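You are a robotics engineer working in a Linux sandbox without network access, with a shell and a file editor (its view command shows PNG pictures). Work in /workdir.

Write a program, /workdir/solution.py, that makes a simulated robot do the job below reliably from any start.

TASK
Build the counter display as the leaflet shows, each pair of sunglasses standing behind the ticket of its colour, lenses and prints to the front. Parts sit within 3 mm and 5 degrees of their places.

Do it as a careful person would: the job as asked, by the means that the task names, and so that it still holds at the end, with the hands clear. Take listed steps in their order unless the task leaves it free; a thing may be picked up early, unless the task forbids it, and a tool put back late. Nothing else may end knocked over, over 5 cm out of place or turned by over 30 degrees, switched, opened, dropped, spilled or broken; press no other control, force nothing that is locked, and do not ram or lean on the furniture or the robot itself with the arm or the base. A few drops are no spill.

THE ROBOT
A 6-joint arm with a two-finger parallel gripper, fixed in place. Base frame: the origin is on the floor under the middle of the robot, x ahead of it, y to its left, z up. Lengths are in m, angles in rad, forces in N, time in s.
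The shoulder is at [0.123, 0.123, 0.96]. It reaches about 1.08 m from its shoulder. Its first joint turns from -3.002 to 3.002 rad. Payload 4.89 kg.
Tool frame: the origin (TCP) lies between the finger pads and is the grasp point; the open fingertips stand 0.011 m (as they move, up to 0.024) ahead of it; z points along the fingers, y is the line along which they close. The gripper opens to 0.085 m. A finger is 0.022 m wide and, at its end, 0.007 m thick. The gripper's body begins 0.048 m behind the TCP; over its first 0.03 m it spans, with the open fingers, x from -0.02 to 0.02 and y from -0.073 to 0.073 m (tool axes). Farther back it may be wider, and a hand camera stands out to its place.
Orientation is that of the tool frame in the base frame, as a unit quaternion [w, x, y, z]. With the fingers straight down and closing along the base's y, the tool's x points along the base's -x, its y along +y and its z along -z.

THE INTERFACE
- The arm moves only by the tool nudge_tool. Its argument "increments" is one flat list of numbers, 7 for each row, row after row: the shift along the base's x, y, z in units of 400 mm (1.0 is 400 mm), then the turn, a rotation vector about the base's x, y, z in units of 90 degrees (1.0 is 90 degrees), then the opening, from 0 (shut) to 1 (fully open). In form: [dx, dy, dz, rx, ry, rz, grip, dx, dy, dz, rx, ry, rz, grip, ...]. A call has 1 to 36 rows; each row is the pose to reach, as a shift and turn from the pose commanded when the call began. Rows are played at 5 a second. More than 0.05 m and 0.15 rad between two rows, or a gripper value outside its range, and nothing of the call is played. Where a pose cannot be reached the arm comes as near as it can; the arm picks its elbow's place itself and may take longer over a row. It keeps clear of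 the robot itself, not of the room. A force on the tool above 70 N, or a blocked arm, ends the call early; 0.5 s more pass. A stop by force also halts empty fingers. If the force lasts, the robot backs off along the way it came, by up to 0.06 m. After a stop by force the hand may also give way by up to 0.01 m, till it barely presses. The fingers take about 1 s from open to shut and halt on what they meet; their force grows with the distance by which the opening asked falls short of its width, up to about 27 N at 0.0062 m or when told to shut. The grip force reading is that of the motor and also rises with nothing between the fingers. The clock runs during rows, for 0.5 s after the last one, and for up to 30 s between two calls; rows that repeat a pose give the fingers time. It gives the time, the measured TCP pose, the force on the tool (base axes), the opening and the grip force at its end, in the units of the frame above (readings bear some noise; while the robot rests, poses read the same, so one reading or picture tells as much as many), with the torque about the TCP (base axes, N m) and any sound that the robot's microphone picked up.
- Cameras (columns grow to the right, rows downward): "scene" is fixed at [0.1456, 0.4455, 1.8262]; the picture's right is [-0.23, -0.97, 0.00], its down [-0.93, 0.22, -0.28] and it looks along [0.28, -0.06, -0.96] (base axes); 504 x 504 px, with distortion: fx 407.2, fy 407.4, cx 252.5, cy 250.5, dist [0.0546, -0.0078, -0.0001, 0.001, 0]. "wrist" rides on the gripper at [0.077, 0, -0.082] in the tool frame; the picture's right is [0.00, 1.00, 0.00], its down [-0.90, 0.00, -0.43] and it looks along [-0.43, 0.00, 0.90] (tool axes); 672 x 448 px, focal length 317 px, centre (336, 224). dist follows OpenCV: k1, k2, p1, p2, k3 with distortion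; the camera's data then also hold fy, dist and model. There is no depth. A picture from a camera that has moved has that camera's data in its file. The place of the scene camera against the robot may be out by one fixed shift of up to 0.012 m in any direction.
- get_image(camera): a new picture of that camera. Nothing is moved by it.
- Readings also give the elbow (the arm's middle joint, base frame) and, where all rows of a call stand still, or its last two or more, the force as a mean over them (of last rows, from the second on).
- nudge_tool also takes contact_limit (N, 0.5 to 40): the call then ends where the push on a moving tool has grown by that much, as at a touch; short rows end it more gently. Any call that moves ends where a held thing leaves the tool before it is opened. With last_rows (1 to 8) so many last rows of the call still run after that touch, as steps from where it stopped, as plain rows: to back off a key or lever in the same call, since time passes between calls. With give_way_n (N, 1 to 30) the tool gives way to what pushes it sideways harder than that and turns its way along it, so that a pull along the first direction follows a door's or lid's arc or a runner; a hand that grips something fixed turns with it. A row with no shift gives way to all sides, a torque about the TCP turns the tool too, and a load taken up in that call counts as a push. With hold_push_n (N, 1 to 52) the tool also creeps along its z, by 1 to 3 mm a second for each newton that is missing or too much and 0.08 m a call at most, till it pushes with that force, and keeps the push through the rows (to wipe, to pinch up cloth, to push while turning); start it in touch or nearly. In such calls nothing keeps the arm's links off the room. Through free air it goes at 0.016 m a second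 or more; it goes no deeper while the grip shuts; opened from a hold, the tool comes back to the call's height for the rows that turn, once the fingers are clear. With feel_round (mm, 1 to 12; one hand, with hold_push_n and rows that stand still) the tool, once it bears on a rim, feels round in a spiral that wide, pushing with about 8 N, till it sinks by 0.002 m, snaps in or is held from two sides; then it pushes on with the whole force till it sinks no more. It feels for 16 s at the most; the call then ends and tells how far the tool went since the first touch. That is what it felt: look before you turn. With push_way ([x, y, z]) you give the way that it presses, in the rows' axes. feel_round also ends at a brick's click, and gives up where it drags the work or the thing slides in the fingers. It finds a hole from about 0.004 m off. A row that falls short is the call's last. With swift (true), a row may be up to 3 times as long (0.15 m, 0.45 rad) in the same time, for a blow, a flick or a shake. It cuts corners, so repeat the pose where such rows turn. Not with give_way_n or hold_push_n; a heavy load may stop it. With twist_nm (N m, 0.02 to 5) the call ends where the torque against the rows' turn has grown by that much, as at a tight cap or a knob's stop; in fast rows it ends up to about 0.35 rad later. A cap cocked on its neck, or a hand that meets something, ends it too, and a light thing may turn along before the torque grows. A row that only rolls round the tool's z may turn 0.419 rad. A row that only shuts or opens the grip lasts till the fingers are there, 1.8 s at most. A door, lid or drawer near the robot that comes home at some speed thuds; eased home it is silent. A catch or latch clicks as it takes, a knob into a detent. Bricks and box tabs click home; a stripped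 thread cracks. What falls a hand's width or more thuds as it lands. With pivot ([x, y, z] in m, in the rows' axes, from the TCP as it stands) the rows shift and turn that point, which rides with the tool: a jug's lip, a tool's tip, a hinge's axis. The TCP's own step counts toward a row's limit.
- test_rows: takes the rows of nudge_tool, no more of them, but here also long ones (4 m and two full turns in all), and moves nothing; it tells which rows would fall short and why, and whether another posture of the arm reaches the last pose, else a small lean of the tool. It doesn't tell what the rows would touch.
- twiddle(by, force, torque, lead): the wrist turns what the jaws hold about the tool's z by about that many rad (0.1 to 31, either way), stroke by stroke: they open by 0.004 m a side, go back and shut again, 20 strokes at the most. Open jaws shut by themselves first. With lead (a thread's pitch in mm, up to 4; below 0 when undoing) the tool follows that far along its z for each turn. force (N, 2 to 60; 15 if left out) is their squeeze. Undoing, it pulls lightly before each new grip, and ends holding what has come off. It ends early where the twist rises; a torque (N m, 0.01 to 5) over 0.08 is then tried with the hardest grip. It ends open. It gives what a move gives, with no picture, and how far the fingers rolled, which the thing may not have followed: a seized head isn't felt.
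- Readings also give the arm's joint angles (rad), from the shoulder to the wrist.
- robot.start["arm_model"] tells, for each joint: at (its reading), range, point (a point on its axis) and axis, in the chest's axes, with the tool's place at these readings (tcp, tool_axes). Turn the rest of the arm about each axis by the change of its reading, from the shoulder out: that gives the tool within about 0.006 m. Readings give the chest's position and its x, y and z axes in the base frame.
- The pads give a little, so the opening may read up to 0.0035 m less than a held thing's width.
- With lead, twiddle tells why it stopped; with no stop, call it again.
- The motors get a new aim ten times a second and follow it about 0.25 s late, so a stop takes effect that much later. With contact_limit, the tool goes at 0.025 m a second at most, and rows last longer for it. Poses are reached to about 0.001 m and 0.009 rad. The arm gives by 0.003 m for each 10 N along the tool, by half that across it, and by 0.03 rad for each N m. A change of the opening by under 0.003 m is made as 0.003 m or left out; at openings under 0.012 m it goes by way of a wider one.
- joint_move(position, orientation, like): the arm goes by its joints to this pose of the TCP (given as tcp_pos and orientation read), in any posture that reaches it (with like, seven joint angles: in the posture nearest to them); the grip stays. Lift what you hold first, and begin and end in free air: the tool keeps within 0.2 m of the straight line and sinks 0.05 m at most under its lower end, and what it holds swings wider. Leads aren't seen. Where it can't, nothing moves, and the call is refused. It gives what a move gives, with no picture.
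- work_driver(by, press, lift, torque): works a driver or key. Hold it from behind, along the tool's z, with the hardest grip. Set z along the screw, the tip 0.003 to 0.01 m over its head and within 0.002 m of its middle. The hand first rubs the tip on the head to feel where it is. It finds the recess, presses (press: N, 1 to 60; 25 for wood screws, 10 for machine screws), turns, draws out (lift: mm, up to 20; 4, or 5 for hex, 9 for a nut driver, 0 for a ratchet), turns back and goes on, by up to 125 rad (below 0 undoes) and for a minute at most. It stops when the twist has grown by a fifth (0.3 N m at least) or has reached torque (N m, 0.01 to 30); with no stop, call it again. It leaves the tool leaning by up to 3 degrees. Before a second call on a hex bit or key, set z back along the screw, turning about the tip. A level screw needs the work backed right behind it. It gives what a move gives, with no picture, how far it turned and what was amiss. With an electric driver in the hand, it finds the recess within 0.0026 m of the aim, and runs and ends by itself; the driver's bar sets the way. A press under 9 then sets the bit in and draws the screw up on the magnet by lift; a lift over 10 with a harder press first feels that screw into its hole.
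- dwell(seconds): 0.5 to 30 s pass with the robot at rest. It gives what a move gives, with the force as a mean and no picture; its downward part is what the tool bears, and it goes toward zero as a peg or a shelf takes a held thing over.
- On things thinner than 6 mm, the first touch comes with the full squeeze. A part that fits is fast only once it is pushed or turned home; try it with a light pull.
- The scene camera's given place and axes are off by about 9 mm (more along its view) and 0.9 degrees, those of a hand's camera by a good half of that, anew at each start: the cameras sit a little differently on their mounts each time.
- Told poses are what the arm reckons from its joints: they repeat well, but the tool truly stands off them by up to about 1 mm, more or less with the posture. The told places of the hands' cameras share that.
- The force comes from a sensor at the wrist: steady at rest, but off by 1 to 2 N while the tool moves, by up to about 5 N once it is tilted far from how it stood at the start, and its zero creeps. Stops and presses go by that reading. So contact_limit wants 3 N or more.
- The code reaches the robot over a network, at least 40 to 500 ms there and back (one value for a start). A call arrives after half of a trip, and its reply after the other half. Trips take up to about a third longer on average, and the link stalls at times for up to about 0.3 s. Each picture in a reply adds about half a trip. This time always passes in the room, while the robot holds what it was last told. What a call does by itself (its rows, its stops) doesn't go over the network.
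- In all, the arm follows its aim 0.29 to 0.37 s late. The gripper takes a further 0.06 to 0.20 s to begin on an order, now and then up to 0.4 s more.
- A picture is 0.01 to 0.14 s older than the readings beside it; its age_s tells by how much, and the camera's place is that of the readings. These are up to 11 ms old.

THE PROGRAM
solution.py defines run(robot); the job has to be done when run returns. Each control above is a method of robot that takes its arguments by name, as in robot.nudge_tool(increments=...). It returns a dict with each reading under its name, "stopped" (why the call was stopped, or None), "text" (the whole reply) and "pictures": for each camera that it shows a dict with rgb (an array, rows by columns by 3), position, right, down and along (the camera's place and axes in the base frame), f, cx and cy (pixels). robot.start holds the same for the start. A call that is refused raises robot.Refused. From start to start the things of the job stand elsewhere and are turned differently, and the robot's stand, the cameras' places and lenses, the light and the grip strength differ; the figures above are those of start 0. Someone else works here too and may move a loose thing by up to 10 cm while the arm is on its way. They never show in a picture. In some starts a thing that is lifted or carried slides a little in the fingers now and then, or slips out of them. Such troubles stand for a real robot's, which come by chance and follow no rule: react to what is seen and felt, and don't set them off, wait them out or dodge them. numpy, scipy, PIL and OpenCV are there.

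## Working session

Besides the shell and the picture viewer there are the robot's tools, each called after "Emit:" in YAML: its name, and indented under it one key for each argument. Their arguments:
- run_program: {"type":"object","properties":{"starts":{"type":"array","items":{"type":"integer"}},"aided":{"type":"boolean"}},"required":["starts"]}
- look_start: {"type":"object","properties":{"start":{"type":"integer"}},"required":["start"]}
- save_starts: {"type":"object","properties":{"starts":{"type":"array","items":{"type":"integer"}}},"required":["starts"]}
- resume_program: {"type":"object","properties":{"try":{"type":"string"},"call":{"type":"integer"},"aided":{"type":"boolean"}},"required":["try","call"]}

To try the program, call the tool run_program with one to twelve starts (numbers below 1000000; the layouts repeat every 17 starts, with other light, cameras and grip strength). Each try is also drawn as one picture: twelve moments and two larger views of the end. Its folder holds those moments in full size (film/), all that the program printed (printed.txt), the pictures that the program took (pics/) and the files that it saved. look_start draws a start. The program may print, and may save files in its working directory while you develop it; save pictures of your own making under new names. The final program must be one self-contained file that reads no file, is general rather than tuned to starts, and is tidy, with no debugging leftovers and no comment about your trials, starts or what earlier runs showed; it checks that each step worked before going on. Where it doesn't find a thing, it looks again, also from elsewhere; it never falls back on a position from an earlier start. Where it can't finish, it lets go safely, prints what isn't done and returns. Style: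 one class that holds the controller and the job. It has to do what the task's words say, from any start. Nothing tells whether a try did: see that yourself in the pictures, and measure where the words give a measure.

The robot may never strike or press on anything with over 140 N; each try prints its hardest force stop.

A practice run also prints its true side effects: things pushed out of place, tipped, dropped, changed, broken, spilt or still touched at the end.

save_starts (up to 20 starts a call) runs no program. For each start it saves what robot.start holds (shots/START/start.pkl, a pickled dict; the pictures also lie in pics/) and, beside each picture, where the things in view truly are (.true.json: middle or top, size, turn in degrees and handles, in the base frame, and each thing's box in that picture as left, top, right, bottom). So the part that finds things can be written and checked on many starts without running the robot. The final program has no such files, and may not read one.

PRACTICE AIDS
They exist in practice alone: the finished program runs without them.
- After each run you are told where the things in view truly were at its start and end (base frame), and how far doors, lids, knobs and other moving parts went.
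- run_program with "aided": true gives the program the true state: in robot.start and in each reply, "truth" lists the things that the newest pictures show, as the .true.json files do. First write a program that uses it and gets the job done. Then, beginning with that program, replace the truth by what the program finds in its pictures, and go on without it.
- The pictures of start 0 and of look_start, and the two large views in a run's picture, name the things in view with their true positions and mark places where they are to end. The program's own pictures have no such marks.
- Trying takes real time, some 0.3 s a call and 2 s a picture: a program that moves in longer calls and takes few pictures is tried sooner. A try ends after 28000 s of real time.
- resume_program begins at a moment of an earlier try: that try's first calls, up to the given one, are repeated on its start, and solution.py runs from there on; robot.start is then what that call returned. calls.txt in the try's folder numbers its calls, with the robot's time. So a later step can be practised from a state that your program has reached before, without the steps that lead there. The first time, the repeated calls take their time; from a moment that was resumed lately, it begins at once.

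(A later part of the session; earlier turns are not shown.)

```bash
cd /workdir && sed -n 1,520p part3.py
```

```text
    # ------------------------------------------------------------ taking stock

    def spot_base(self, view, frame, size):
        """The base's rough pose, from the colour of its wood."""
        tint = tints(view.smooth)
        usual = np.median(tint[tint[..., 2] > np.percentile(tint[..., 2], 60)], axis=0)
        wood = ramp(tint[..., 0] - usual[0], 0.08, 0.25) * ramp(tint[..., 2] - usual[2], -1.8, -1.4)
        return self.bars(BASE, [view], [wood.astype(np.float32)], frame, size, 1)[0][0]

    def calibrate(self, scene):
        """Looks at the base from several sides and finds its pose, the table's colour and the hand camera's true mount."""
        rough = self.spot_base(scene, pose(600, 300), (1200, 1800))
        heading = yaw_of(rough) + np.sign(rough[:2, 1] @ (rough[:2, 3] - self.arm.root[:2])) * np.pi / 2
        self.fixtures = [solids(pose(*rough[:3, 3], heading - np.pi / 2), np.array([block(2000, 700, -50, 150)]))]
        views, sightings = [], []
        for swing, pitch, roll, distance in ((0, -5, 0, 340), (-90, -5, 0, 330), (-30, -5, 30, 300), (0, 30, 0, 300),
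                                             (30, -5, -30, 300), (90, -5, 0, 330), (0, 0, 0, 270)):
            view = self.look(apply(rough, (0, 0, 22)), distance, heading + swing * DEG, pitch * DEG, roll * DEG)
            if not views:
                rough = self.spot_base(view, rough, (600, 450))
            tries = [self.search(BASE, rough @ pose(yaw=flip), [view], (20, 20, 24, 0, 0, 3 * DEG), (4, 4, 8, 1, 1, 1.5 * DEG))
                     for flip in ((0,) if views else (0, np.pi))]
            tries = [self.search(BASE, T, [view], (4, 4, 6, 0, 0, DEG), (1, 1, 2, 1, 1, 0.5 * DEG)) for T, _ in tries]
            seen = self.fit(BASE, max(tries, key=lambda t: t[1])[0], [view], (5, 5, 5, 0.02, 0.02, 0.02))
            view.slopes.clear()
            if seen.good > 0.55:
                views.append(view)
                sightings.append(inv(self.camera(view)) @ seen.T)
                rough = pose(*seen.T[:3, 3], yaw_of(seen.T))
        if len(views) < 5:
            raise Setback("the base was not found")

        def misses(x):
            return np.concatenate([(pixels(v, apply(inv(v.tool @ self.eye @ twist(x[4:])) @ rough @ pose(*x[:4]), BASE.P[::20]))
                                    - pixels(v, apply(M, BASE.P[::20]))).ravel() for v, M in zip(views, sightings)])

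        x = least_squares(misses, np.zeros(10), x_scale=(5, 5, 5, 0.02, 5, 5, 5, 0.01, 0.01, 0.01), loss="soft_l1").x
        self.eye = self.eye @ twist(x[4:])
        self.base = thing_at(BASE, rough @ pose(*x[:4]))
        self.table, self.heading, self.things = self.base.T[2, 3], heading, [self.base]
        around = np.array([a + s * np.subtract(b, a) for a, b in rim(400, 224, 0) for s in np.linspace(0, 1, 30)])
        shown = [(view, *self.project(view, self.base.T, around)) for view in views]
        self.cast = np.median(np.vstack([tints(sample(view.smooth, uv[ok])) for view, uv, ok in shown]), axis=0)
        return views

    def fit_mount(self, things, views):
        """Refines the hand camera's mount, the table's height and the poses of things that rest on it, all at once."""
        def rest(x, i):
            return things[i].T @ pose(x[7 + 3 * i], x[8 + 3 * i], x[6], x[9 + 3 * i])

        for thing in things:
            thing.T = self.on_table(thing.T)
        x = self.adjust([(view, thing.form, lambda x, v=view, i=i: inv(v.tool @ self.eye @ twist(x[:6])) @ rest(x, i), ())
                         for view in views for i, thing in enumerate(things)],
                        (5, 5, 5, 0.01, 0.01, 0.01, 3) + (5, 5, 0.02) * len(things), (5, 4, 3, 2, 1.5)).x
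        self.eye, self.table = self.eye @ twist(x[:6]), self.table + x[6]
        for i, thing in enumerate(things):
            thing.T = rest(x, i)

    def read_leaflet(self, bench):
        """Finds the leaflet's plan; gives its pose and the colour that it shows over each post."""
        for across in (130, 20, 240, -100, -220):
            view = self.look(apply(bench, (across, 195, 45)), 310, self.heading, 30 * DEG)
            tries = [T if T[:2, 0] @ bench[:2, 0] > 0 else T @ pose(yaw=np.pi) for T, _ in
                     self.bars(PLAN, [view], [self.tone(view, "wood")], bench @ pose(across, 230), (500, 220), 4)]
            T = max((self.search(PLAN, T, [view], (16, 20, 0, 0, 0, 0.2), (2, 2, 1, 1, 1, 0.03)) for T in tries),
                    key=lambda t: t[1])[0]
            seen = self.fit(PLAN, T, [view], (3, 3, 1, 0.02, 0.005, 0.03))
            if seen.good > 0.7 and seen.count > 0.6 * len(PLAN.P):
                break
        else:
            raise Setback("the leaflet's plan was not found")
        view = self.look(apply(seen.T, (0, 0, 45)), 220, yaw_of(seen.T) + np.pi / 2, 35 * DEG)
        T = self.fit(PLAN, seen.T, [view], (3, 3, 1, 0.02, 0.005, 0.03)).T @ SHEET
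        spots = [(x, y) for y in (-56, 16) for x in (-85, 85)]
        patch = np.array([(x, y, 0) for x in range(-70, 71, 2) for y in range(-12, 13, 2)])
        tint = np.array([tints(sample(view.smooth, self.project(view, T, (patch + (*spot, 0)) * PLAN_SCALE)[0]))[:, :2].mean(0)
                         for spot in spots])
        hue = dict(zip(COLOURS, np.array([(0.9, 0.45), (0.2, -1), (-0.4, 0.9), (-0.85, -0.5)])))
        order = max(itertools.permutations(COLOURS), key=lambda names: sum(t @ hue[n] for t, n in zip(tint, names)))
        DBG("plan", order, tint - tint.mean(0))
        return T, dict(zip(spots, order))

    def fill_racks(self, views):
        """Finds the parts that stand in the racks, the surest first."""
        tries = []
        for rack in [t for t in self.things if t.form in RACKS]:
            for at, forms in RACKS[rack.form]:
                for form in forms:
                    part = thing_at(form, rack.T @ at, None, rack, slot=at, sunk=rack.form.size[2] - at[2, 3])
                    near = self.best_views(views, form, part.T)
                    if form is TICKET:
                        strip = [(x, y, 20) for x in range(-14, 15, 2) for y in range(-3, 4)]
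                        shown = [(v, *self.project(v, part.T, strip)) for v in near]
                        part.colour = max(COLOURS, key=lambda c: sum(sample(self.tone(v, c), uv)[ok].sum() for v, uv, ok in shown))
                    tries.append((self.fit_seated(part, near), part))
        for seen, part in sorted(tries, key=lambda pair: -pair[0].good):
            wanted = any(form is part.form and colour == part.colour for form, colour, _ in self.missing())
            vacant = not any(t.on is part.on and t.slot is part.slot for t in self.things)
            DBG("rack", part.form.name, seen.good, wanted and vacant)
            if wanted and vacant and (seen.good > 0.35 or part.form is MIRROR):
                part.T, part.home = seen.T, (part.on, part.slot, part.sunk)
                self.things.append(part)

    def fit_seated(self, part, views):
        """Fits a part that stands in a hole or slot, where it may lean."""
        form, others, T = part.form, self.around(part), part.on.T @ part.slot
        about = T @ pose(z=4)
        spans, steps, sigma = form.play
        for scale in (1, 0.4):
            T = self.search(form, T, [self.in_colour(view, part.colour) for view in views], np.multiply(spans, scale),
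                            np.multiply(steps, 0.5 + scale / 2), others, about)[0]
        return self.weigh(part, self.fit(form, T, views, sigma, others, about), views)

    def around(self, thing):
        return [t for t in self.things if t is not thing and apart(t.T, thing.T) < 330]

    def missing(self):
        wanted = [(POST_RACK, None, 1), (TICKET_RACK, None, 1), (STAND, None, 1), (HEADER, None, 1), (CRADLE, None, 4),
                  *((GLASSES, colour, 1) for colour in COLOURS), (UPRIGHT, None, 2), (TALL_POST, None, 2), (MIRROR, None, 1),
                  *((TICKET, colour, 1) for colour in COLOURS), (SHORT_POST, None, 2)]
        counts = [(form, colour, n - sum(t.form is form and t.colour == colour for t in self.things)) for form, colour, n in wanted]
        return [entry for entry in counts if entry[2] > 0]

    def take_stock(self):
        """Calibrates the camera, reads the leaflet and finds every part."""
        scene = self.make_view(self.robot.start["pictures"]["scene"], False)
        self.move(raised(self.tool, max(0, self.table + 290 - self.tool[2, 3])))
        try:
            views = self.calibrate(scene)
        except Setback:
            self.travel(pose(380, -150, self.table + 320) @ DOWN)
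            views = self.calibrate(self.picture("scene"))
        bench = pose(*self.base.T[:3, 3], self.heading - np.pi / 2)
        self.fixtures = [solids(bench, np.array([block(2000, 700, -50, 0), block(700, 330, 0, 215, 560, -100),
                                                 block(700, 700, 0, 190, -560, 0), block(700, 370, 0, 215, 560, 200)]))]
        sheet, colours = self.read_leaflet(bench)
        self.fixtures.append(solids(sheet, LEAFLET))
        stations = ((-400, 80, 20), (-420, -150, 20), (-130, -190, 0), (130, -190, 0),
                    (330, -150, 0), (520, -130, -20), (420, 70, -20))
        for shift, pitch in ((0, 5), (90, 20), (-70, -10)):
            views += [self.look(apply(bench, (u + shift * np.sign(u), v, 20)), 400, self.heading + swing * DEG, pitch * DEG)
                      for u, v, swing in stations]
            for stage in ((POST_RACK, TICKET_RACK, STAND, HEADER, CRADLE), (GLASSES, SHORT_POST)):
                for form, colour, count in self.missing():
                    if form in stage:
                        found = self.find(form, views, bench @ pose(0, -20), (1300, 720), count, colour, self.things)
                        self.things += [thing for thing in found if thing.worth > 0.12]
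                if STAND in stage:
                    self.fit_mount([t for t in self.things if t.form in (BASE, POST_RACK, TICKET_RACK, HEADER, CRADLE)], views)
                    self.fill_racks(views)
                for view in views:
                    view.slopes.clear()
            if not self.missing():
                break
        else:
            raise Setback("not found: " + ", ".join(f"{colour or ''} {form.name}".strip() for form, colour, _ in self.missing()))
        self.measure_bench(bench, views, sheet)
        self.list_seats(colours)
        DBG("stock", [(t.form.name, t.colour, (inv(bench) @ t.T)[:2, 3].round()) for t in self.things])

    def measure_bench(self, bench, views, sheet):
        """Notes the part of the table that the job takes up, the table's front edge, and what the arm has to keep clear of."""
        taken = np.vstack([apply(inv(bench) @ t.T, t.form.P)[:, :2] for t in self.things])
        low, high, top = taken.min(0), taken.max(0), raised(bench, self.table - bench[2, 3])
        guess = top @ pose(y=low[1] - 20)
        views = self.best_views(views, EDGE, guess)
        rough = self.search(EDGE, guess, views, (0, 90, 0, 0, 0, 0.2), (3, 3, 1, 1, 1, 0.015))[0]
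        seen = self.fit(EDGE, rough, views, (0, 3, 0, 0, 0, 0.02))
        DBG("edge", seen.good)
        found = seen.good > 0.6
        self.bench = Record(T=top, low=low, high=high, edge=seen.T if found else guess @ pose(y=70))
        beside = np.array([block(400, 800, 0, 220, high[0] + 290), block(400, 800, 0, 120, low[0] - 320)])
        self.fixtures = [solids(seen.T if found else guess @ pose(y=-100), EDGE.boxes), solids(top, beside), solids(sheet, LEAFLET)]

    def list_seats(self, colours):
        """The seats in the leaflet's order.

        Each tells its step, its part, the seats beneath it, its pose on the base, how deep the part goes in,
        and how far in front of it the hand stops to see it.
        """
        def seat(step, form, on, at, depth, aside, colour=None):
            self.seats.append(Record(step=step, form=form, on=on, at=at, depth=depth, aside=aside, colour=colour,
                                     part=None, tries=0, trouble="it was not reached"))
            return self.seats[-1]

        uprights = [seat(1, UPRIGHT, [], pose(x, 74, 6), 16, 0) for x in (-75, 75)]
        mirror = seat(2, MIRROR, uprights, pose(0, 74, 22), 150, 22)
        seat(3, HEADER, uprights + [mirror], pose(0, 74, 162), 10, 45)
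        posts = {(x, y): seat(4, form, [], pose(x, y, 6), 16, 0)
                 for form, y in ((TALL_POST, 16), (SHORT_POST, -56)) for x in (-85, 85)}
        cradles = {spot: seat(5 + (spot[1] > 0), CRADLE, [posts[spot]],
                              posts[spot].at @ pose(0, -6, posts[spot].form.boxes[0, 1, 2]), 10, 55) for spot in colours}
        for spot, cradle in cradles.items():
            seat(7, TICKET, [cradle], cradle.at @ pose(0, -19.5, 15), 7, 22, colours[spot])
        for spot, cradle in cradles.items():
            seat(8, GLASSES, [cradle], cradle.at @ pose(0, 6, 16), 6, 0, colours[spot])

    # ------------------------------------------------------------ keeping track

    def shift(self, thing, T):
        """Notes a thing's new pose; what stands on it goes along."""
        change = T @ inv(thing.T)
        for other in self.things:
            if other is thing or other.on is thing:
                other.T = change @ other.T

    def on_table(self, T):
        return pose(*T[:2, 3], self.table, yaw_of(T))

    def locate(self, thing, views, sought=True):
        """Finds a thing that stands on the table again, also if it was moved; tells whether it is in sight.

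        One that was moved along its length still fits half well at its old place, so the one that is sought has to fit closely.
        Sunglasses that were moved may have toppled, and need a closer look.
        """
        form, others = thing.form, self.around(thing)
        seen = self.refine(form, self.on_table(thing.T), views, thing.colour, others, 4.0)
        there = self.convincing(form, seen)
        if not there or sought and seen.good < 0.72 or apart(seen.T, thing.T) > 10:
            beside = [t for t in others if t.on is not thing]
            for match in self.find(form, views, thing.T, np.add(form.bar[0], (260, 260)), 1, thing.colour, beside):
                if not there or match.good > seen.good + 0.05 and apart(match.T, seen.T) > 4:
                    DBG("moved?", form.name, thing.colour, seen.good, seen.count, match.good, apart(match.T, thing.T))
                    self.shift(thing, match.T @ pose(yaw=np.pi * (not form.sided and match.T[:2, 0] @ thing.T[:2, 0] < 0)))
                    thing.astray = form is GLASSES
                    return True
        if there and (sought or apart(seen.T, thing.T) > 4):
            self.shift(thing, seen.T)
        return there

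    def sight(self, part):
        """Looks at a part and its neighbours, until the part is found."""
        carrier = part.on or part
        for distance, swing, pitch in ((230, 0, 5), (340, 0, 5), (330, -50, 15), (330, 50, -10)):
            top = apply(part.T, (0, 0, 0.7 * part.form.size[2]))
< truncated lines 237-286 >
...ooks.append((toned, form.bar, form.level) if stands(R) else (toned, (length, width, 10), 0.7 * top))
            for images, bar, level in looks:
                poses = [T @ raised(resting(form, R), height) for T, score in
                         self.bars(Record(bar=bar, level=level + height), views, images, part.T, (440, 440), 12) if score > 0.1]
                poses = [T for T in poses if gaps(*solids(T, form.boxes), *boxes).min() > -10 and self.rests(part, T)]
                hints += poses[:2 if height else 4]
        fits = [self.weigh(part, self.refine(form, T, views, part.colour, others), views) for T in hints]
        fits.sort(key=lambda seen: -seen.worth)
        leaning = [self.fit_free(part, seen.T, views, (3, 2, 1, 1)) for seen in fits[:3] if seen.count]
        for seen in fits:
            seen.worth += 0.05
        return [Record(**vars(seen), place=(None, None, 0)) for seen in fits + leaning
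                if gaps(*solids(seen.T, form.boxes), *boxes).min() > -7 and extent(form, seen.T)[0, 2] > self.table - 4
                and self.rests(part, seen.T) and self.shows_its_material(part, seen.T, views)]

    def shows_its_material(self, part, T, views):
        """Whether a cradle shows white on top unless it is upside down; other parts look alike from all sides."""
        if part.form is not CRADLE or abs(T[2, 2]) < 0.7:
            return True
        face = [(x, y, 11 + 11 * np.sign(T[2, 2])) for x in range(-70, 71, 10) for y in (-10, 0, 10)]
        white = max(sample(self.tone(view, "white"), self.project(view, T, face)[0]).mean() for view in views)
        return (white > 0.3) == stands(T)

    def recover(self, part, seat):
        """Searches for a part that has slipped or sits askew, from where it was last known to be over the whole table.

        A find counts only when views aimed at it bear it out.
        """
        def lead(T, glimpsed=False):
            at, expected = middle(form, T)[:3, 3], T if glimpsed or self.rests(part, T) else None
            if expected is None:
                at[2] = (in_seat[2] if np.linalg.norm((in_seat - at)[:2]) < 120 else self.table) + form.size[2] / 2
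            return Record(at=at, expected=expected, glimpsed=glimpsed)

        form, in_seat = part.form, (self.base.T @ seat.at)[:3, 3]
        elsewhere = [self.bench.T @ pose(x, y, 300) for x in (0, -330, 330) for y in (-180, 30)]
        leads = [lead(T) for T in (part.T, part.origin, *elsewhere)]
        self.move(self.highest(self.tool, 25))
        visited, best = [], None
        while leads and len(visited) < 14 and (best is None or leads[0].glimpsed):
            spot = leads.pop(0)
            if any(np.linalg.norm(spot.at - other.at) < 45 and other.glimpsed >= spot.glimpsed for other in visited):
                continue
            visited.append(spot)
            part.T = pose(*spot.at[:2], self.table, yaw_of(self.bench.T))
            views = [self.look(spot.at, distance, None, pitch * DEG, roll * DEG)
                     for distance, pitch, roll in ((320, 5, 0), (230, 15, 25), (230, 15, -25))]
            fits = self.slot_places(part, seat, views)
            if not any(seen.good > 0.75 and seen.worth > 0.5 for seen in fits):
                fits += self.resting_places(part, views, spot.expected)
            for seen in fits:
                seen.rank = (seen.worth + 0.25 * (seen.good - 0.5)) * seen.count / (seen.count + 60)
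                seen.off = middle(form, seen.T)[:3, 3] - spot.at
            fits = sorted((seen for seen in fits if self.convincing(form, seen)), key=lambda seen: -seen.rank)
            DBG("NOTE recover", *[(seen.good, seen.worth, seen.count, seen.place[0] and seen.place[0].form.name, seen.off, seen.T[2, :3].round(1)) for seen in fits[:3]])
            for seen in fits:
                sure = seen.rank > 0.33 and (seen.good + seen.worth > 1 or form is GLASSES)
                if sure and np.linalg.norm(seen.off) < 50 and (best is None or seen.rank > best.rank):
                    best = seen
            leads[:0] = [lead(seen.T, True) for seen in fits[:1] if seen.rank > (best.rank if best else 0.2)]
        if best is None:
            self.things.remove(part)
            raise Setback(f"the {form.name} was not found again")
        part.T, (part.on, part.slot, part.sunk) = best.T, best.place
        part.astray = not part.on and not (best.T[2, 2] > 0.999 and best.T[2, 3] < self.table + 3)

    def read_front(self, part):
        """Turns a part's own frame so that its print is on the front, and the right way up."""
        frame = middle(part.form, part.T)
        heading = yaw_of(frame) + np.sign(frame[:2, 1] @ (frame[:2, 3] - self.arm.root[:2])) * np.pi / 2
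        faces = (self.lettered(part, self.look(frame[:3, 3], 190, heading - np.pi / 2, 0.0, roll * DEG)) for roll in (38, -38))
        face = next(faces)
        if face.contrast < 0.03:
            other = next(faces)
            if face.contrast < max(other.contrast * (other.front != face.front), 0.014):
                face = Record(front=not face.front, height=other.height if other.contrast > 0.014 else part.form.size[2])
        flip = pose(yaw=0 if face.front else np.pi)
        if part.form is TICKET and face.height < 11 and not part.on:
            flip = flip @ pose(z=24) @ turn("y", np.pi)
        part.T = part.T @ flip
        if part.on:
            part.slot = part.slot @ flip

    # ------------------------------------------------------------ handling

    @staticmethod
    def grasps(form):
        """Each way to hold a part: its cost, the tool's pose in the part's frame, and the width between the jaws."""
        found = []
        for yaw, x, y, z, past, cost in form.grips:
            width = form.size[0 if yaw == 90 else 1] - 2 * abs(y)
            for tilt, flip in itertools.product(range(-56, 57, 8), (0, 180)):
                G = (pose(x, y, z, (yaw + flip) * DEG) @ turn("y", tilt * DEG) @ DOWN @ pose(z=past - fingertip(width)))
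                if gaps(*solids(G, hand_boxes(width)[6:]), *solids(np.eye(4), form.boxes)).min() > 0.5:
                    found.append((cost + abs(tilt) / 8 + (tilt / 30) ** 2, G, width))
        return sorted(found, key=lambda grasp: grasp[0])

    @staticmethod
    def slant_grasps(form):
        """The same for a fallen part: across one of its edges; for sunglasses the temples, a lens or its lower rim."""
        if form is GLASSES:
            sides = [(pose(0, 3, 33.5) @ inv(ON_FACE), 6.0, (0, -8, 8), (0, -16, 16)),
                     (pose(0, -10, 23.6) @ ON_FACE, 47.0, (-35, 35), (0, -48, 48, -56, 56)),
                     (pose(0, -10.2, 10) @ turn("x", np.pi), 4.0, (-35, 35), (0, -16, 16))]
            return [(abs(x) / 4 + abs(tilt) / 16, pose(x) @ side @ pose(yaw=flip * DEG) @ turn("y", tilt * DEG) @ DOWN
                     @ pose(z=7 - fingertip(width)), width)
                    for side, width, places, tilts in sides for x, tilt, flip in itertools.product(places, tilts, (0, 180))]
        found, half = [], np.r_[form.size[:2], form.boxes[0, 1, 2]] / 2
        for (i, j, k), si, sj, flip, tilt, deep, short in itertools.product(
                itertools.permutations(range(3)), (1, -1), (1, -1), (1, -1), (0, 34 * DEG, 42 * DEG), (4, 9, 18, 40),
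                (0.1, 1.5) if form is TICKET else (1.5, 5)):
            if form.size[k] == 2 * half[k] < 60:
                u, v, y = np.eye(3)[[i, j, k]] * np.c_[[si, sj, flip]]
                z, G = -u * np.cos(tilt) - v * np.sin(tilt), np.eye(4)
                tip = (half * (0, 0, 1) + u * max(half[i] - deep, short + 11 * np.sin(tilt) - half[i])
                       + v * max(half[j] - deep, short + 11 * np.cos(tilt) - half[j]))
                G[:3] = np.c_[np.cross(y, z), y, z, tip - z * fingertip(2 * half[k])]
                if gaps(*solids(G, hand_boxes(2 * half[k])[6:]), *solids(np.eye(4), form.boxes)).min() > 0.5:
                    found.append((short / 2 + abs(np.log2(deep / 18)), G, 2 * half[k]))
        return found

    def approach_cost(self, T, gap, part, supports, lift, least=1.5):
        """What it costs to come down onto the tool pose T and rise from it; infinite with less than the least room."""
        ends = np.array([T, raised(T, lift)])
        if not self.reaches(ends).all():
            return np.inf
        way = self.within_reach([raised(T, dz) for dz in (0, 8, 20, 35, 50, 70, 90, 120)])
        room = self.clearance(way, gap, [t for t in self.things if t is not part and t not in supports]).min()
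        if supports:
            room = min(room, gaps(*solids(T, hand_boxes(gap)), *obstacles(supports)).min() + 4)
        spare = self.posture(ends).spare.min()
        tips = apply(T, [(x, y, fingertip(gap)) for x in (-11, 11) for y in (-gap / 2, gap / 2)])
        if room < least or tips[:, 2].min() < self.table - 0.5:
            return np.inf
        return 40 / max(room, 1.5) + 3 * max(1.5 - room, 0) + 0.1 * max(25 - spare, 0)

    def plan_grasp(self, part, seat, jaws=None, least=1.5):
        """The best grasp for taking a part from where it is to its seat, or None."""
        best = None
        goals = [self.base.T @ seat.at @ pose(yaw=2 * np.pi * k / part.form.turns) for k in range(part.form.turns)]
        lift = 30 + (part.sunk if part.on else 0)
        for cost, G, width in self.grasps(part.form):
            if best and cost + 1.4 > best.cost:
                break
            if not self.reaches(part.T @ G) or jaws is not None and G[:3, 1] @ jaws < 0.5:
                continue
            cost += 4 * sum(np.allclose(G, other) for other in part.failed)
            supports = [self.base] + [s.part for s in seat.on if s.form is CRADLE and s.part]
            placing, k = min((self.approach_cost(goal @ G, width + 7, part, supports, seat.depth + 8), k)
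                             for k, goal in enumerate(goals))
            if best and cost + placing > best.cost or np.isinf(placing):
                continue
            for slack, toll in ((22, 0), (14, 1), (8, 3)):
                taking = self.approach_cost(part.T @ G, width + slack, part, [part.on] if part.on else [], lift, least)
                total = cost + placing + taking + toll
                if np.isfinite(total) and (best is None or total < best.cost):
                    best = Record(cost=total, G=G, width=width, opening=width + slack, lift=lift,
                                  turn=pose(yaw=2 * np.pi * k / part.form.turns))
        return best

    def fit_close(self, part, views):
        """Corrects a part's pose by a picture from just above it. A ticket is taken as upright in its rack's slot."""
        form, others = part.form, self.around(part)
        if part.on and part.on.form is TICKET_RACK:
            seen = self.fit(TICKET_RACK, self.on_table(part.on.T), views, (1.5, 1.5, 0, 0, 0, 0.01), self.around(part.on))
            self.shift(part.on, seen.T)
            found = self.convincing(TICKET_RACK, seen) and self.fit_seated(part, views).cover > 0.2
            seen.T = seen.T @ part.slot
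        else:
            about = middle(form, part.T)
            length = 2 * extent(form, inv(about) @ part.T)[1, 0]
            step = min(2 / length, 0.1)
            sigma = (1.2, 1.2, 0.3, 0.004, 0.004, 0.02) if part.on else (2, 2, 0.3, 0, 0, 4 / length)
            starts = [part.T]
            if form is not MIRROR:
                spans, steps = (3, 3, 0, 0, 0, 2 * step), (0.6, 0.6, 1, 1, 1, step)
                starts.append(self.search(form, part.T, views, spans, steps, others, about)[0])
            seen = max((self.weigh(part, self.fit(form, T, views, sigma, others, about), views) for T in starts),
                       key=lambda fit: fit.worth)
            found = self.convincing(form, seen) and (seen.good > 0.6 or part.on or not stands(part.T))
        DBG("pregrasp", seen.good, seen.count, (inv(part.T) @ seen.T)[:3, 3], np.degrees(rotvec(inv(part.T) @ seen.T)))
        if not found:
            part.astray |= form is GLASSES
            raise Setback(f"the {form.name} is no longer where it was")
        part.T = seen.T

    def close_on(self, part, grasp):
        """Comes down round a part and shuts the fingers on it."""
        form = part.form
        DBG("grasp", grasp.cost, grasp.G[:3, 3], np.degrees(np.arccos(-grasp.G[2, 2])), grasp.opening)
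        above = self.headroom(part, part.T @ grasp.G, grasp.opening) + 22
        self.travel(retreat(part.T @ grasp.G, above), grasp.opening)
        self.fit_close(part, [self.picture()])
        T = part.T @ grasp.G
        self.move(self.within_reach(retreat(T, above - 14)), 8.0)
        if self.move(T, 4.0, contact_limit=8) or apart(self.tool, T) < 2:
            self.set_opening(0)
            DBG("gripped", self.gap, grasp.width, self.force, (inv(T) @ self.tool)[:3, 3])
            if max(grasp.width - 5, 0.6 * grasp.width - 1) < self.gap < grasp.width + 3:
                self.take_hold(part, grasp)
                return
            self.set_opening(grasp.opening)
        part.failed.append(grasp.G)
        self.move(self.within_reach(retreat(T, above)), 8.0)
        raise Setback(f"the fingers did not get hold of the {form.name}")

    def take_hold(self, part, grasp):
        """Notes how a part sits in the fingers that have just shut on it; they square it up between them."""
        miss = inv(self.tool) @ part.T @ grasp.G
        self.grip = twist(np.r_[miss[:3, 3], rotvec(miss)] * (1, 0, 1, 0, 1, 0)) @ inv(grasp.G)
        self.held, part.width = part, grasp.width
        view, others = self.picture(), self.around(part)
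        if part.form is TICKET:
            part.T = self.search(TICKET, part.T, [view, self.in_colour(view, part.colour)], (2.1, 0.6, 0, 0, 0, 0),
                                 (0.3, 0.3, 1, 1, 1, 1), others, self.pads(), [(2, 0, 0, 0, 0, 0)])[0]
        seen = self.fit(part.form, part.T, [view], (0.6, 0.5, 0.05, 0.003, 0.002, 0.003), others, self.pads())
        DBG("anchor", seen.good, seen.count, (inv(self.tool @ self.grip) @ seen.T)[:3, 3], np.degrees(seen.x[4]))
        if self.convincing(part.form, seen):
            self.grip = inv(self.tool) @ seen.T
        part.anchor = self.grip

    def pick(self, part, grasp):
        """Takes a part and lifts it clear."""
        self.close_on(part, grasp)
        self.move(shifted(self.tool, (part.T[:3, 2] if part.on else np.eye(3)[2]) * grasp.lift), 6.0)
        slide = self.fit_held(self.picture())
        if slide > 3 and not part.on and self.headroom(part, self.tool, part.width) < 7:
            raise Setback(f"the {part.form.name} has slid to the fingertips")
        if slide > 3 or part.form is MIRROR:
            self.move(self.highest(self.tool, 20), 6.0)

    def pads(self):
        """The frame between the pads that hold a part, with its z plumb down."""
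        T = self.tool @ pose(z=fingertip(self.held.width) - 9)
        return T @ turn("y", np.arctan2(-T[2, 0], -T[2, 2]))
```

```bash
cd /workdir && sed -n 520,1092p part3.py | head -300
```

```text
        return T @ turn("y", np.arctan2(-T[2, 0], -T[2, 2]))

    @staticmethod
    def headroom(part, T, opening):
        """How far the tool has to rise from T for its fingertips to pass the part's top."""
        return apply(part.T, part.form.P)[:, 2].max() - apply(T, [(x, 0, fingertip(opening)) for x in (-11, 11)])[:, 2].min()

    def fit_held(self, view, jolted=False):
        """Measures how the part sits in the fingers; tells how far it has gone.

        By its own weight it can only slide down and swing toward hanging straight; a jolt can move it any way.
        Sunglasses form a wedge between the pads, and slide along their length instead.
        """
        part, form = self.held, self.held.form
        before, anchor, pads = self.tool @ self.grip, self.tool @ part.anchor, self.pads()
        step = 1 / np.linalg.norm(apply(inv(pads) @ anchor, form.P)[:, ::2], axis=1).max()
        weight = apply(inv(pads) @ anchor, form.boxes[0].mean(0))
        hanging = np.clip(-np.arctan2(weight[0], max(weight[2], 8)), -0.7, 0.7)
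        jolted = jolted and form is not TICKET
        free = jolted or abs(hanging) > 0.1
        plain = self.in_colour(view, part.colour)
        wedged = form is GLASSES and stands(anchor)
        way, across = (np.eye(6)[0] * np.sign(pads[:3, 0] @ anchor[:3, 0]), np.eye(6)[2]) if wedged else np.eye(6)[[2, 0]]
        swing = np.eye(6)[4]
        probes = [3 * way, 3 * step * swing]

        def settle(T, loose):
            sigma = np.add((0.1, 0.5, 0.1, 0.003, 0.001, 0.003), 0.2 * across)
            if form is not MIRROR:
                sigma += 0.6 * abs(way) + 0.002 * swing + loose * (0.4 * across + 0.012 * swing)
            seen = self.fit(form, T, [view], sigma, (), pads, False)
            change = inv(pads) @ seen.T @ inv(anchor) @ pads
            seen.change = np.r_[change[:3, 3], rotvec(change)]
            seen.worth = self.support(form, seen.T, [plain], (), pads, probes) - abs(seen.change) @ (0.02 * across + 0.17 * swing)
            return seen

        seen = settle(anchor, False)
        if jolted:
            shaken = settle(anchor, True)
            if shaken.good > seen.good + 0.03:
                seen, part.anchor = shaken, inv(self.tool) @ shaken.T
        if form is not MIRROR:
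            slides = np.arange(3 - 6 * jolted, 4 if wedged else np.clip(self.headroom(part, self.tool, part.width), 4, 24), 6)
            swings = np.copysign(free, hanging) * np.arange(0.06 - 0.3 * jolted, free * abs(hanging) + 0.1 + 0.15 * jolted, 0.15)
            starts = [pads @ twist(slide * way + by * swing) @ inv(pads) @ anchor for slide in slides for by in swings]
            spans, steps = 3 * abs(way) + free * (across + 0.075 * swing), (1, 1, 1, 1, 1.2 * step, 1)
            moved = max((settle(self.search(form, T, [plain], spans, steps, (), pads, probes)[0], free) for T in starts),
                        key=lambda t: t.worth)
            lead = 0.025 if form is GLASSES or moved.good > seen.good + 0.15 else 0.08
            slid = moved.worth > seen.worth + lead and self.convincing(form, moved)
            DBG("held", form.name, "J" * jolted, *[(t.worth, t.good, t.change[:3], np.degrees(t.change[4])) for t in (seen, moved)[:1 + (moved.worth > seen.worth + 0.03)]], "SLID" * int(slid))
            if slid:
                seen, part.anchor = moved, inv(self.tool) @ moved.T
        DBG.fit(self, form, seen, [view], ())
        if self.convincing(form, seen):
            self.grip = inv(self.tool) @ seen.T
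        part.T = self.tool @ self.grip
        return np.linalg.norm(apply(part.T, form.P) - apply(before, form.P), axis=1).max()

    def fit_placed(self, part, views):
        """Fits a part that sits on the display, near its known pose or, if that fits clearly better, farther off."""
        form, others = part.form, self.around(part)
        flat = form in (CRADLE, HEADER, GLASSES)
        sigma = (0.7, 0.7, 0.3, 0.008, 0.002 if flat else 0.008, 0.015)
        probes = [(2, 0, 0, 0, 0, 0), (0, 2, 0, 0, 0, 0)]

        def within(x, y, yaw, step):
            T = self.search(form, part.T, views, (x, y, 0, 0, 0, yaw), (step, step, 1, 1, 1, 0.01), others, None, probes)[0]
            return self.weigh(part, self.fit(form, T, views, sigma, others), views)

        near = within(1.5, 1.5, 0.03 * flat, 0.5)
        far = within(6, 6, 0.03, 1) if flat else within(0, 10, 0.13, 1) if form is MIRROR else near
        return far if far.worth > near.worth + 0.05 and far.good > near.good else near

    def fit_base(self, views):
        """Corrects the base's pose by what the views show of it and of the parts on it; tells whether it is there."""
        def support(fit):
            return sum(self.support(t.form, fit.T @ inv(self.base.T) @ t.T, views, self.around(t))
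                       for t in self.things if self.base in (t, t.on))

        T, others, sigma = self.on_table(self.base.T), self.around(self.base), (1.5, 1.5, 0.5, 0, 0, 0.004)
        seen = self.fit(BASE, T, views, sigma, others)
        if seen.good < 0.65 and seen.count >= 150:
            T = self.search(BASE, T, views, (6, 6, 0, 0, 0, 0.02), (1.5, 1.5, 1, 1, 1, 0.01), others)[0]
            far = self.fit(BASE, T, views, sigma, others)
            seen = far if far.good > seen.good + 0.1 and support(far) > support(seen) else seen
        DBG("base", seen.good, seen.count, (inv(self.base.T) @ seen.T)[:3, 3], np.degrees(seen.x[5]))
        if seen.good > 0.55 and seen.count >= 80:
            self.shift(self.base, seen.T)
        return self.convincing(BASE, seen)

    def measure_seat(self, seat, view):
        """The pose that a part takes in its seat, from what the picture shows of the base and of the parts beneath."""
        found = self.fit_base([view])
        goal = self.base.T @ seat.at
        offsets = []
        for below in (s for s in seat.on if s.form is not MIRROR):
            part = below.part
            seen = self.fit_placed(part, [view])
            DBG("carrier", part.form.name, seen.good, seen.count, (inv(self.base.T @ below.at) @ seen.T)[:3, 3], np.degrees(rotvec(inv(self.base.T @ below.at) @ seen.T)))
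            if self.convincing(part.form, seen):
                part.T, found = seen.T, True
            elif found and seen.count > 150 and seen.good < 0.2:
                part.astray, below.part, below.trouble = True, None, f"the {part.form.name} is not in its seat"
                raise Setback(below.trouble)
            if part.form is CRADLE:
                share = 1 if seat.form is TICKET else 0.5
                measured = inv(goal) @ part.T @ inv(below.at) @ seat.at
                goal = goal @ pose(*share * measured[:3, 3], share * yaw_of(measured))
            else:
                top = (0, 0, part.form.size[2])
                offsets.append(apply(part.T, top) - apply(self.base.T @ below.at, top))
        if offsets:
            goal = shifted(goal, np.mean(offsets, axis=0) * (1, 1, 0))
        return goal if found else None

    def insert(self, seat, goal, offsets):
        """Lowers the held part into its seat, trying beside the aim where it lands on the rim; tells whether it went in.

        A push would tip a cradle: sunglasses are only set down, and a ticket is left at its slot's mouth to sink in.
        The mirror shows little of where it is along its width, so it is tried farther to the sides.
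        """
        form, depth, home = seat.form, seat.depth, goal @ inv(self.grip)
        floor, limit, done = {GLASSES: (2, 3, 3.3), MIRROR: (-6, 3, 30)}.get(form, (-6, 8, 0.35 * depth + 0.5))
        for offset in [(0, 0)] if form is GLASSES else np.multiply(offsets, (1.5 if form is MIRROR else 1, 1)):
            aim = shifted(home, goal[:3, :2] @ offset)
            if not self.align(raised(aim, depth + 3), contact_limit=4):
                return False
            if form is TICKET:
                self.play([raised(aim, depth - 0.7)] * 3, contact_limit=3)
                DBG("insert", offset, self.tool[2, 3] - home[2, 3], self.force, (inv(goal) @ self.tool @ self.grip)[:3, 3])
                return True
            heights = np.r_[np.arange(depth + 2, max(depth - 12, 8), -1.0), np.arange(depth - 12, 8, -4),
                            np.arange(floor, min(8, depth + 2), 1.0)[::-1], floor]
            self.play([raised(aim, h) for h in heights], contact_limit=limit)
            for _ in range(2):
                left = self.tool[2, 3] - home[2, 3]
                if form is GLASSES or not 2 < left < depth - 1:
                    break
                DBG("push on", left, (inv(goal) @ self.tool @ self.grip)[:2, 3])
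                self.move(raised(self.tool, floor - left), 3.0 if form is MIRROR else 1.0, contact_limit=limit + 3)
            DBG("insert", offset, self.tool[2, 3] - home[2, 3], self.force, (inv(goal) @ self.tool @ self.grip)[:3, 3])
            if self.tool[2, 3] - home[2, 3] < done:
                return True
            self.move(raised(self.tool, max(depth + 4 - self.tool[2, 3] + home[2, 3], 3)), 4.0)
            if self.fit_held(self.picture(), True) > 1.5:
                break
        return False

    def hover(self, goal, height, extra=0.0):
        """The tool's pose that holds the part so high over a goal, and up to so much higher as the arm reaches."""
        return self.within_reach(self.highest(raised(goal @ inv(self.grip), height), extra))

    def lower_onto(self, goal, depth=0.0):
        """Carries the held part over a resting pose and lowers it until it touches."""
        self.travel(self.hover(goal, depth + 8, 25))
        self.fit_held(self.picture())
        self.move(raised(goal @ inv(self.grip), -6), 2.0, contact_limit=4)
        DBG("rested", self.force, (inv(goal) @ self.tool @ self.grip)[:3, 3])

    def let_go(self, part, T):
        """Opens the fingers round a part that rests at T, and lifts them clear."""
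        part.T, self.held = T, None
        if part.form is TICKET:
            self.set_opening(part.width + 3.5)
        self.set_opening(max(part.width + 7, 13))
        if abs(self.tool[2, 1]) > 0.3:
            self.move(retreat(self.tool, 45), 4.0)
        self.move(self.within_reach(raised(self.tool, self.headroom(part, self.tool, self.opening) + 18)), 8.0)

    def square_up(self, grasp, rest, anew=False):
        """Stands the held mirror on the base, to feel whether it has slid in the fingers.

        If it has, or if another grasp is due, they take a new hold while they stay loosely round it.
        """
        def early():
            return (self.tool @ self.grip)[2, 3] - rest[2, 3] > 2.5

        part = self.held
        for _ in range(3):
            self.lower_onto(rest)
            if early():
                self.move(raised(rest @ inv(self.grip), -6), 2.0, contact_limit=4)
            DBG("NOTE square", (self.tool @ self.grip)[2, 3] - rest[2, 3], anew)
            if not (anew or early()):
                break
            self.held, anew = None, False
            self.set_opening(part.width + 7)
            self.move(rest @ grasp.G, 4.0, contact_limit=8)
            self.set_opening(0)
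            part.T = rest
            self.take_hold(part, grasp)
        self.move(raised(self.tool, 45), 6.0)

    def place(self, seat, grasp):
        """Carries the held part to its seat, puts it in and lets go.

        The mirror, whose sliding does not show, passes over the uprights as high as it can.
        """
        part = self.held
        for offsets in AIMS:
            beside = self.base.T @ pose(0, -seat.aside) @ seat.at @ grasp.turn
            self.travel(self.hover(beside, seat.depth + 8, 20))
            self.fit_held(self.picture())
            jolted = not self.move(self.hover(beside, seat.depth + 8), 5.0, contact_limit=4)
            view = self.picture()
            if self.fit_held(view, jolted) > 3 or jolted:
                self.move(self.hover(beside, seat.depth + 8), 5.0, contact_limit=4)
                view = self.picture()
            goal = self.measure_seat(seat, view)
            if goal is None:
                self.sight(self.base)
                continue
            goal = goal @ grasp.turn
            way = [self.hover(T, seat.depth + 8, 25) for T in (beside, goal) if part.form is MIRROR]
            way.append(self.hover(goal, seat.depth + 8))
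            if all(self.move(T, 5.0, contact_limit=4) for T in way) and self.insert(seat, goal, offsets):
                break
            self.move(self.within_reach(raised(self.tool, 12)), 4.0)
            self.fit_held(self.picture(), True)
        else:
            part.failed.append(grasp.G)
            raise Setback(f"the {seat.form.name} did not go into its seat")
        part.on, part.slot, part.sunk, part.astray = self.base, seat.at, seat.depth, False
        self.let_go(part, goal @ inv(grasp.turn))

    def proper(self, seat):
        """The pose that a seat has on its cradle, or else on the base."""
        for below in seat.on:
            if below.form is CRADLE and below.part:
                return below.part.T @ inv(below.at) @ seat.at
        return self.base.T @ seat.at

    def in_place(self, seat, part):
        """Whether a part lies within the tolerance of its seat; sunglasses, which have play, are first held to a closer one."""
        ideal = self.proper(seat)
        miss = middle(seat.form, part.T)[:3, 3] - middle(seat.form, ideal)[:3, 3]
        limit = 2.4 if seat.form is GLASSES and len(part.failed) < 2 else 3.2
        return np.linalg.norm(miss[:2]) < limit and abs(miss[2]) < 3 and angle(ideal, part.T) < 5 * DEG

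    def sits_right(self, seat, part, views):
        """Measures a part in its seat; tells whether it is in place, or at least not seen to be out of it."""
        seen = free = self.fit_placed(part, views)
        if seen.count < (200 if part.form is MIRROR else 100):
            return True
        if part.colour or seen.good < 0.55 and part.form is not MIRROR:
            free = max((self.fit_free(part, raised(seen.T, h), views) for h in (0, min(seat.depth, 10) / 2)),
                       key=lambda fit: fit.worth)
        show = lambda s, ideal=self.proper(seat): (s.good, s.worth, (inv(middle(part.form, ideal)) @ middle(part.form, s.T))[:3, 3], np.degrees(rotvec(inv(ideal) @ s.T)))
        DBG("placed", part.form.name, seen.count, show(seen), show(free))
        if free.worth + 0.25 * free.good > seen.worth + 0.25 * seen.good + 0.06:
            seen = free
        part.astray = not self.convincing(part.form, seen)
        if not part.astray:
            part.T = seen.T
        return not part.astray and self.in_place(seat, part)

    def check(self, seat, part):
        """Looks at a part in its seat from two sides, and marks the seat as filled if it is in place."""
        views = [self.picture(), self.look(middle(part.form, part.T)[:3, 3], 170 + part.form.size[2] / 2, self.heading, 38 * DEG)]
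        self.fit_base(views)
        for below in seat.on:
            if below.form is CRADLE:
                self.sits_right(below, below.part, views)
        if self.sits_right(seat, part, views):
            seat.part, part.astray = part, False
        return seat.part is part

    def put_away(self):
        """Sets the held part down where it came from, or failing that right below."""
        part = self.held
        goal = part.on.T @ part.slot if part.on else part.origin
        try:
            self.lower_onto(goal, part.sunk if part.on else 0)
            self.let_go(part, goal)
        except Setback:
            if self.held:
                self.set_down_here()

    def set_down_here(self):
        """Lowers the held part, well inside the table's edge, until it touches something, and lets go."""
        part, edge = self.held, self.bench.edge
        with contextlib.suppress(Setback):
            inside = (inv(edge) @ middle(part.form, self.tool @ self.grip))[1, 3]
            if inside < 70:
                self.move(shifted(self.tool, edge[:3, 1] * (70 - inside)), 8.0, contact_limit=8)
            self.move(raised(self.tool, self.table - 5 - extent(part.form, self.tool @ self.grip)[0, 2]), 4.0, contact_limit=4)
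            self.let_go(part, self.tool @ self.grip)
        self.held, part.astray = None, True

    def plan_turn(self, part, R, holds, spots, steepest):
        """The best hold and goal for turning a part to the attitude R and setting it down at one of the spots, or None.

        Where the hand would have to lean more than one of the steepest angles, the part is left to tip the rest of the way.
        """
        form, others, plans = part.form, obstacles([t for t in self.things if t is not part], self.fixtures[1:]), []
        options = [(hold, np.arccos(np.clip(-(R @ hold.G)[2, 2], -1, 1)), limit * DEG) for hold in holds for limit in steepest]
        options = [(hold.cost + 10 * max(lean - limit, 0), hold, max(lean - limit, 0)) for hold, lean, limit in options
                   if lean - limit < (65 * DEG if form is GLASSES else 0)]
        for cost, hold, short in sorted(options, key=lambda option: option[0])[:12]:
```

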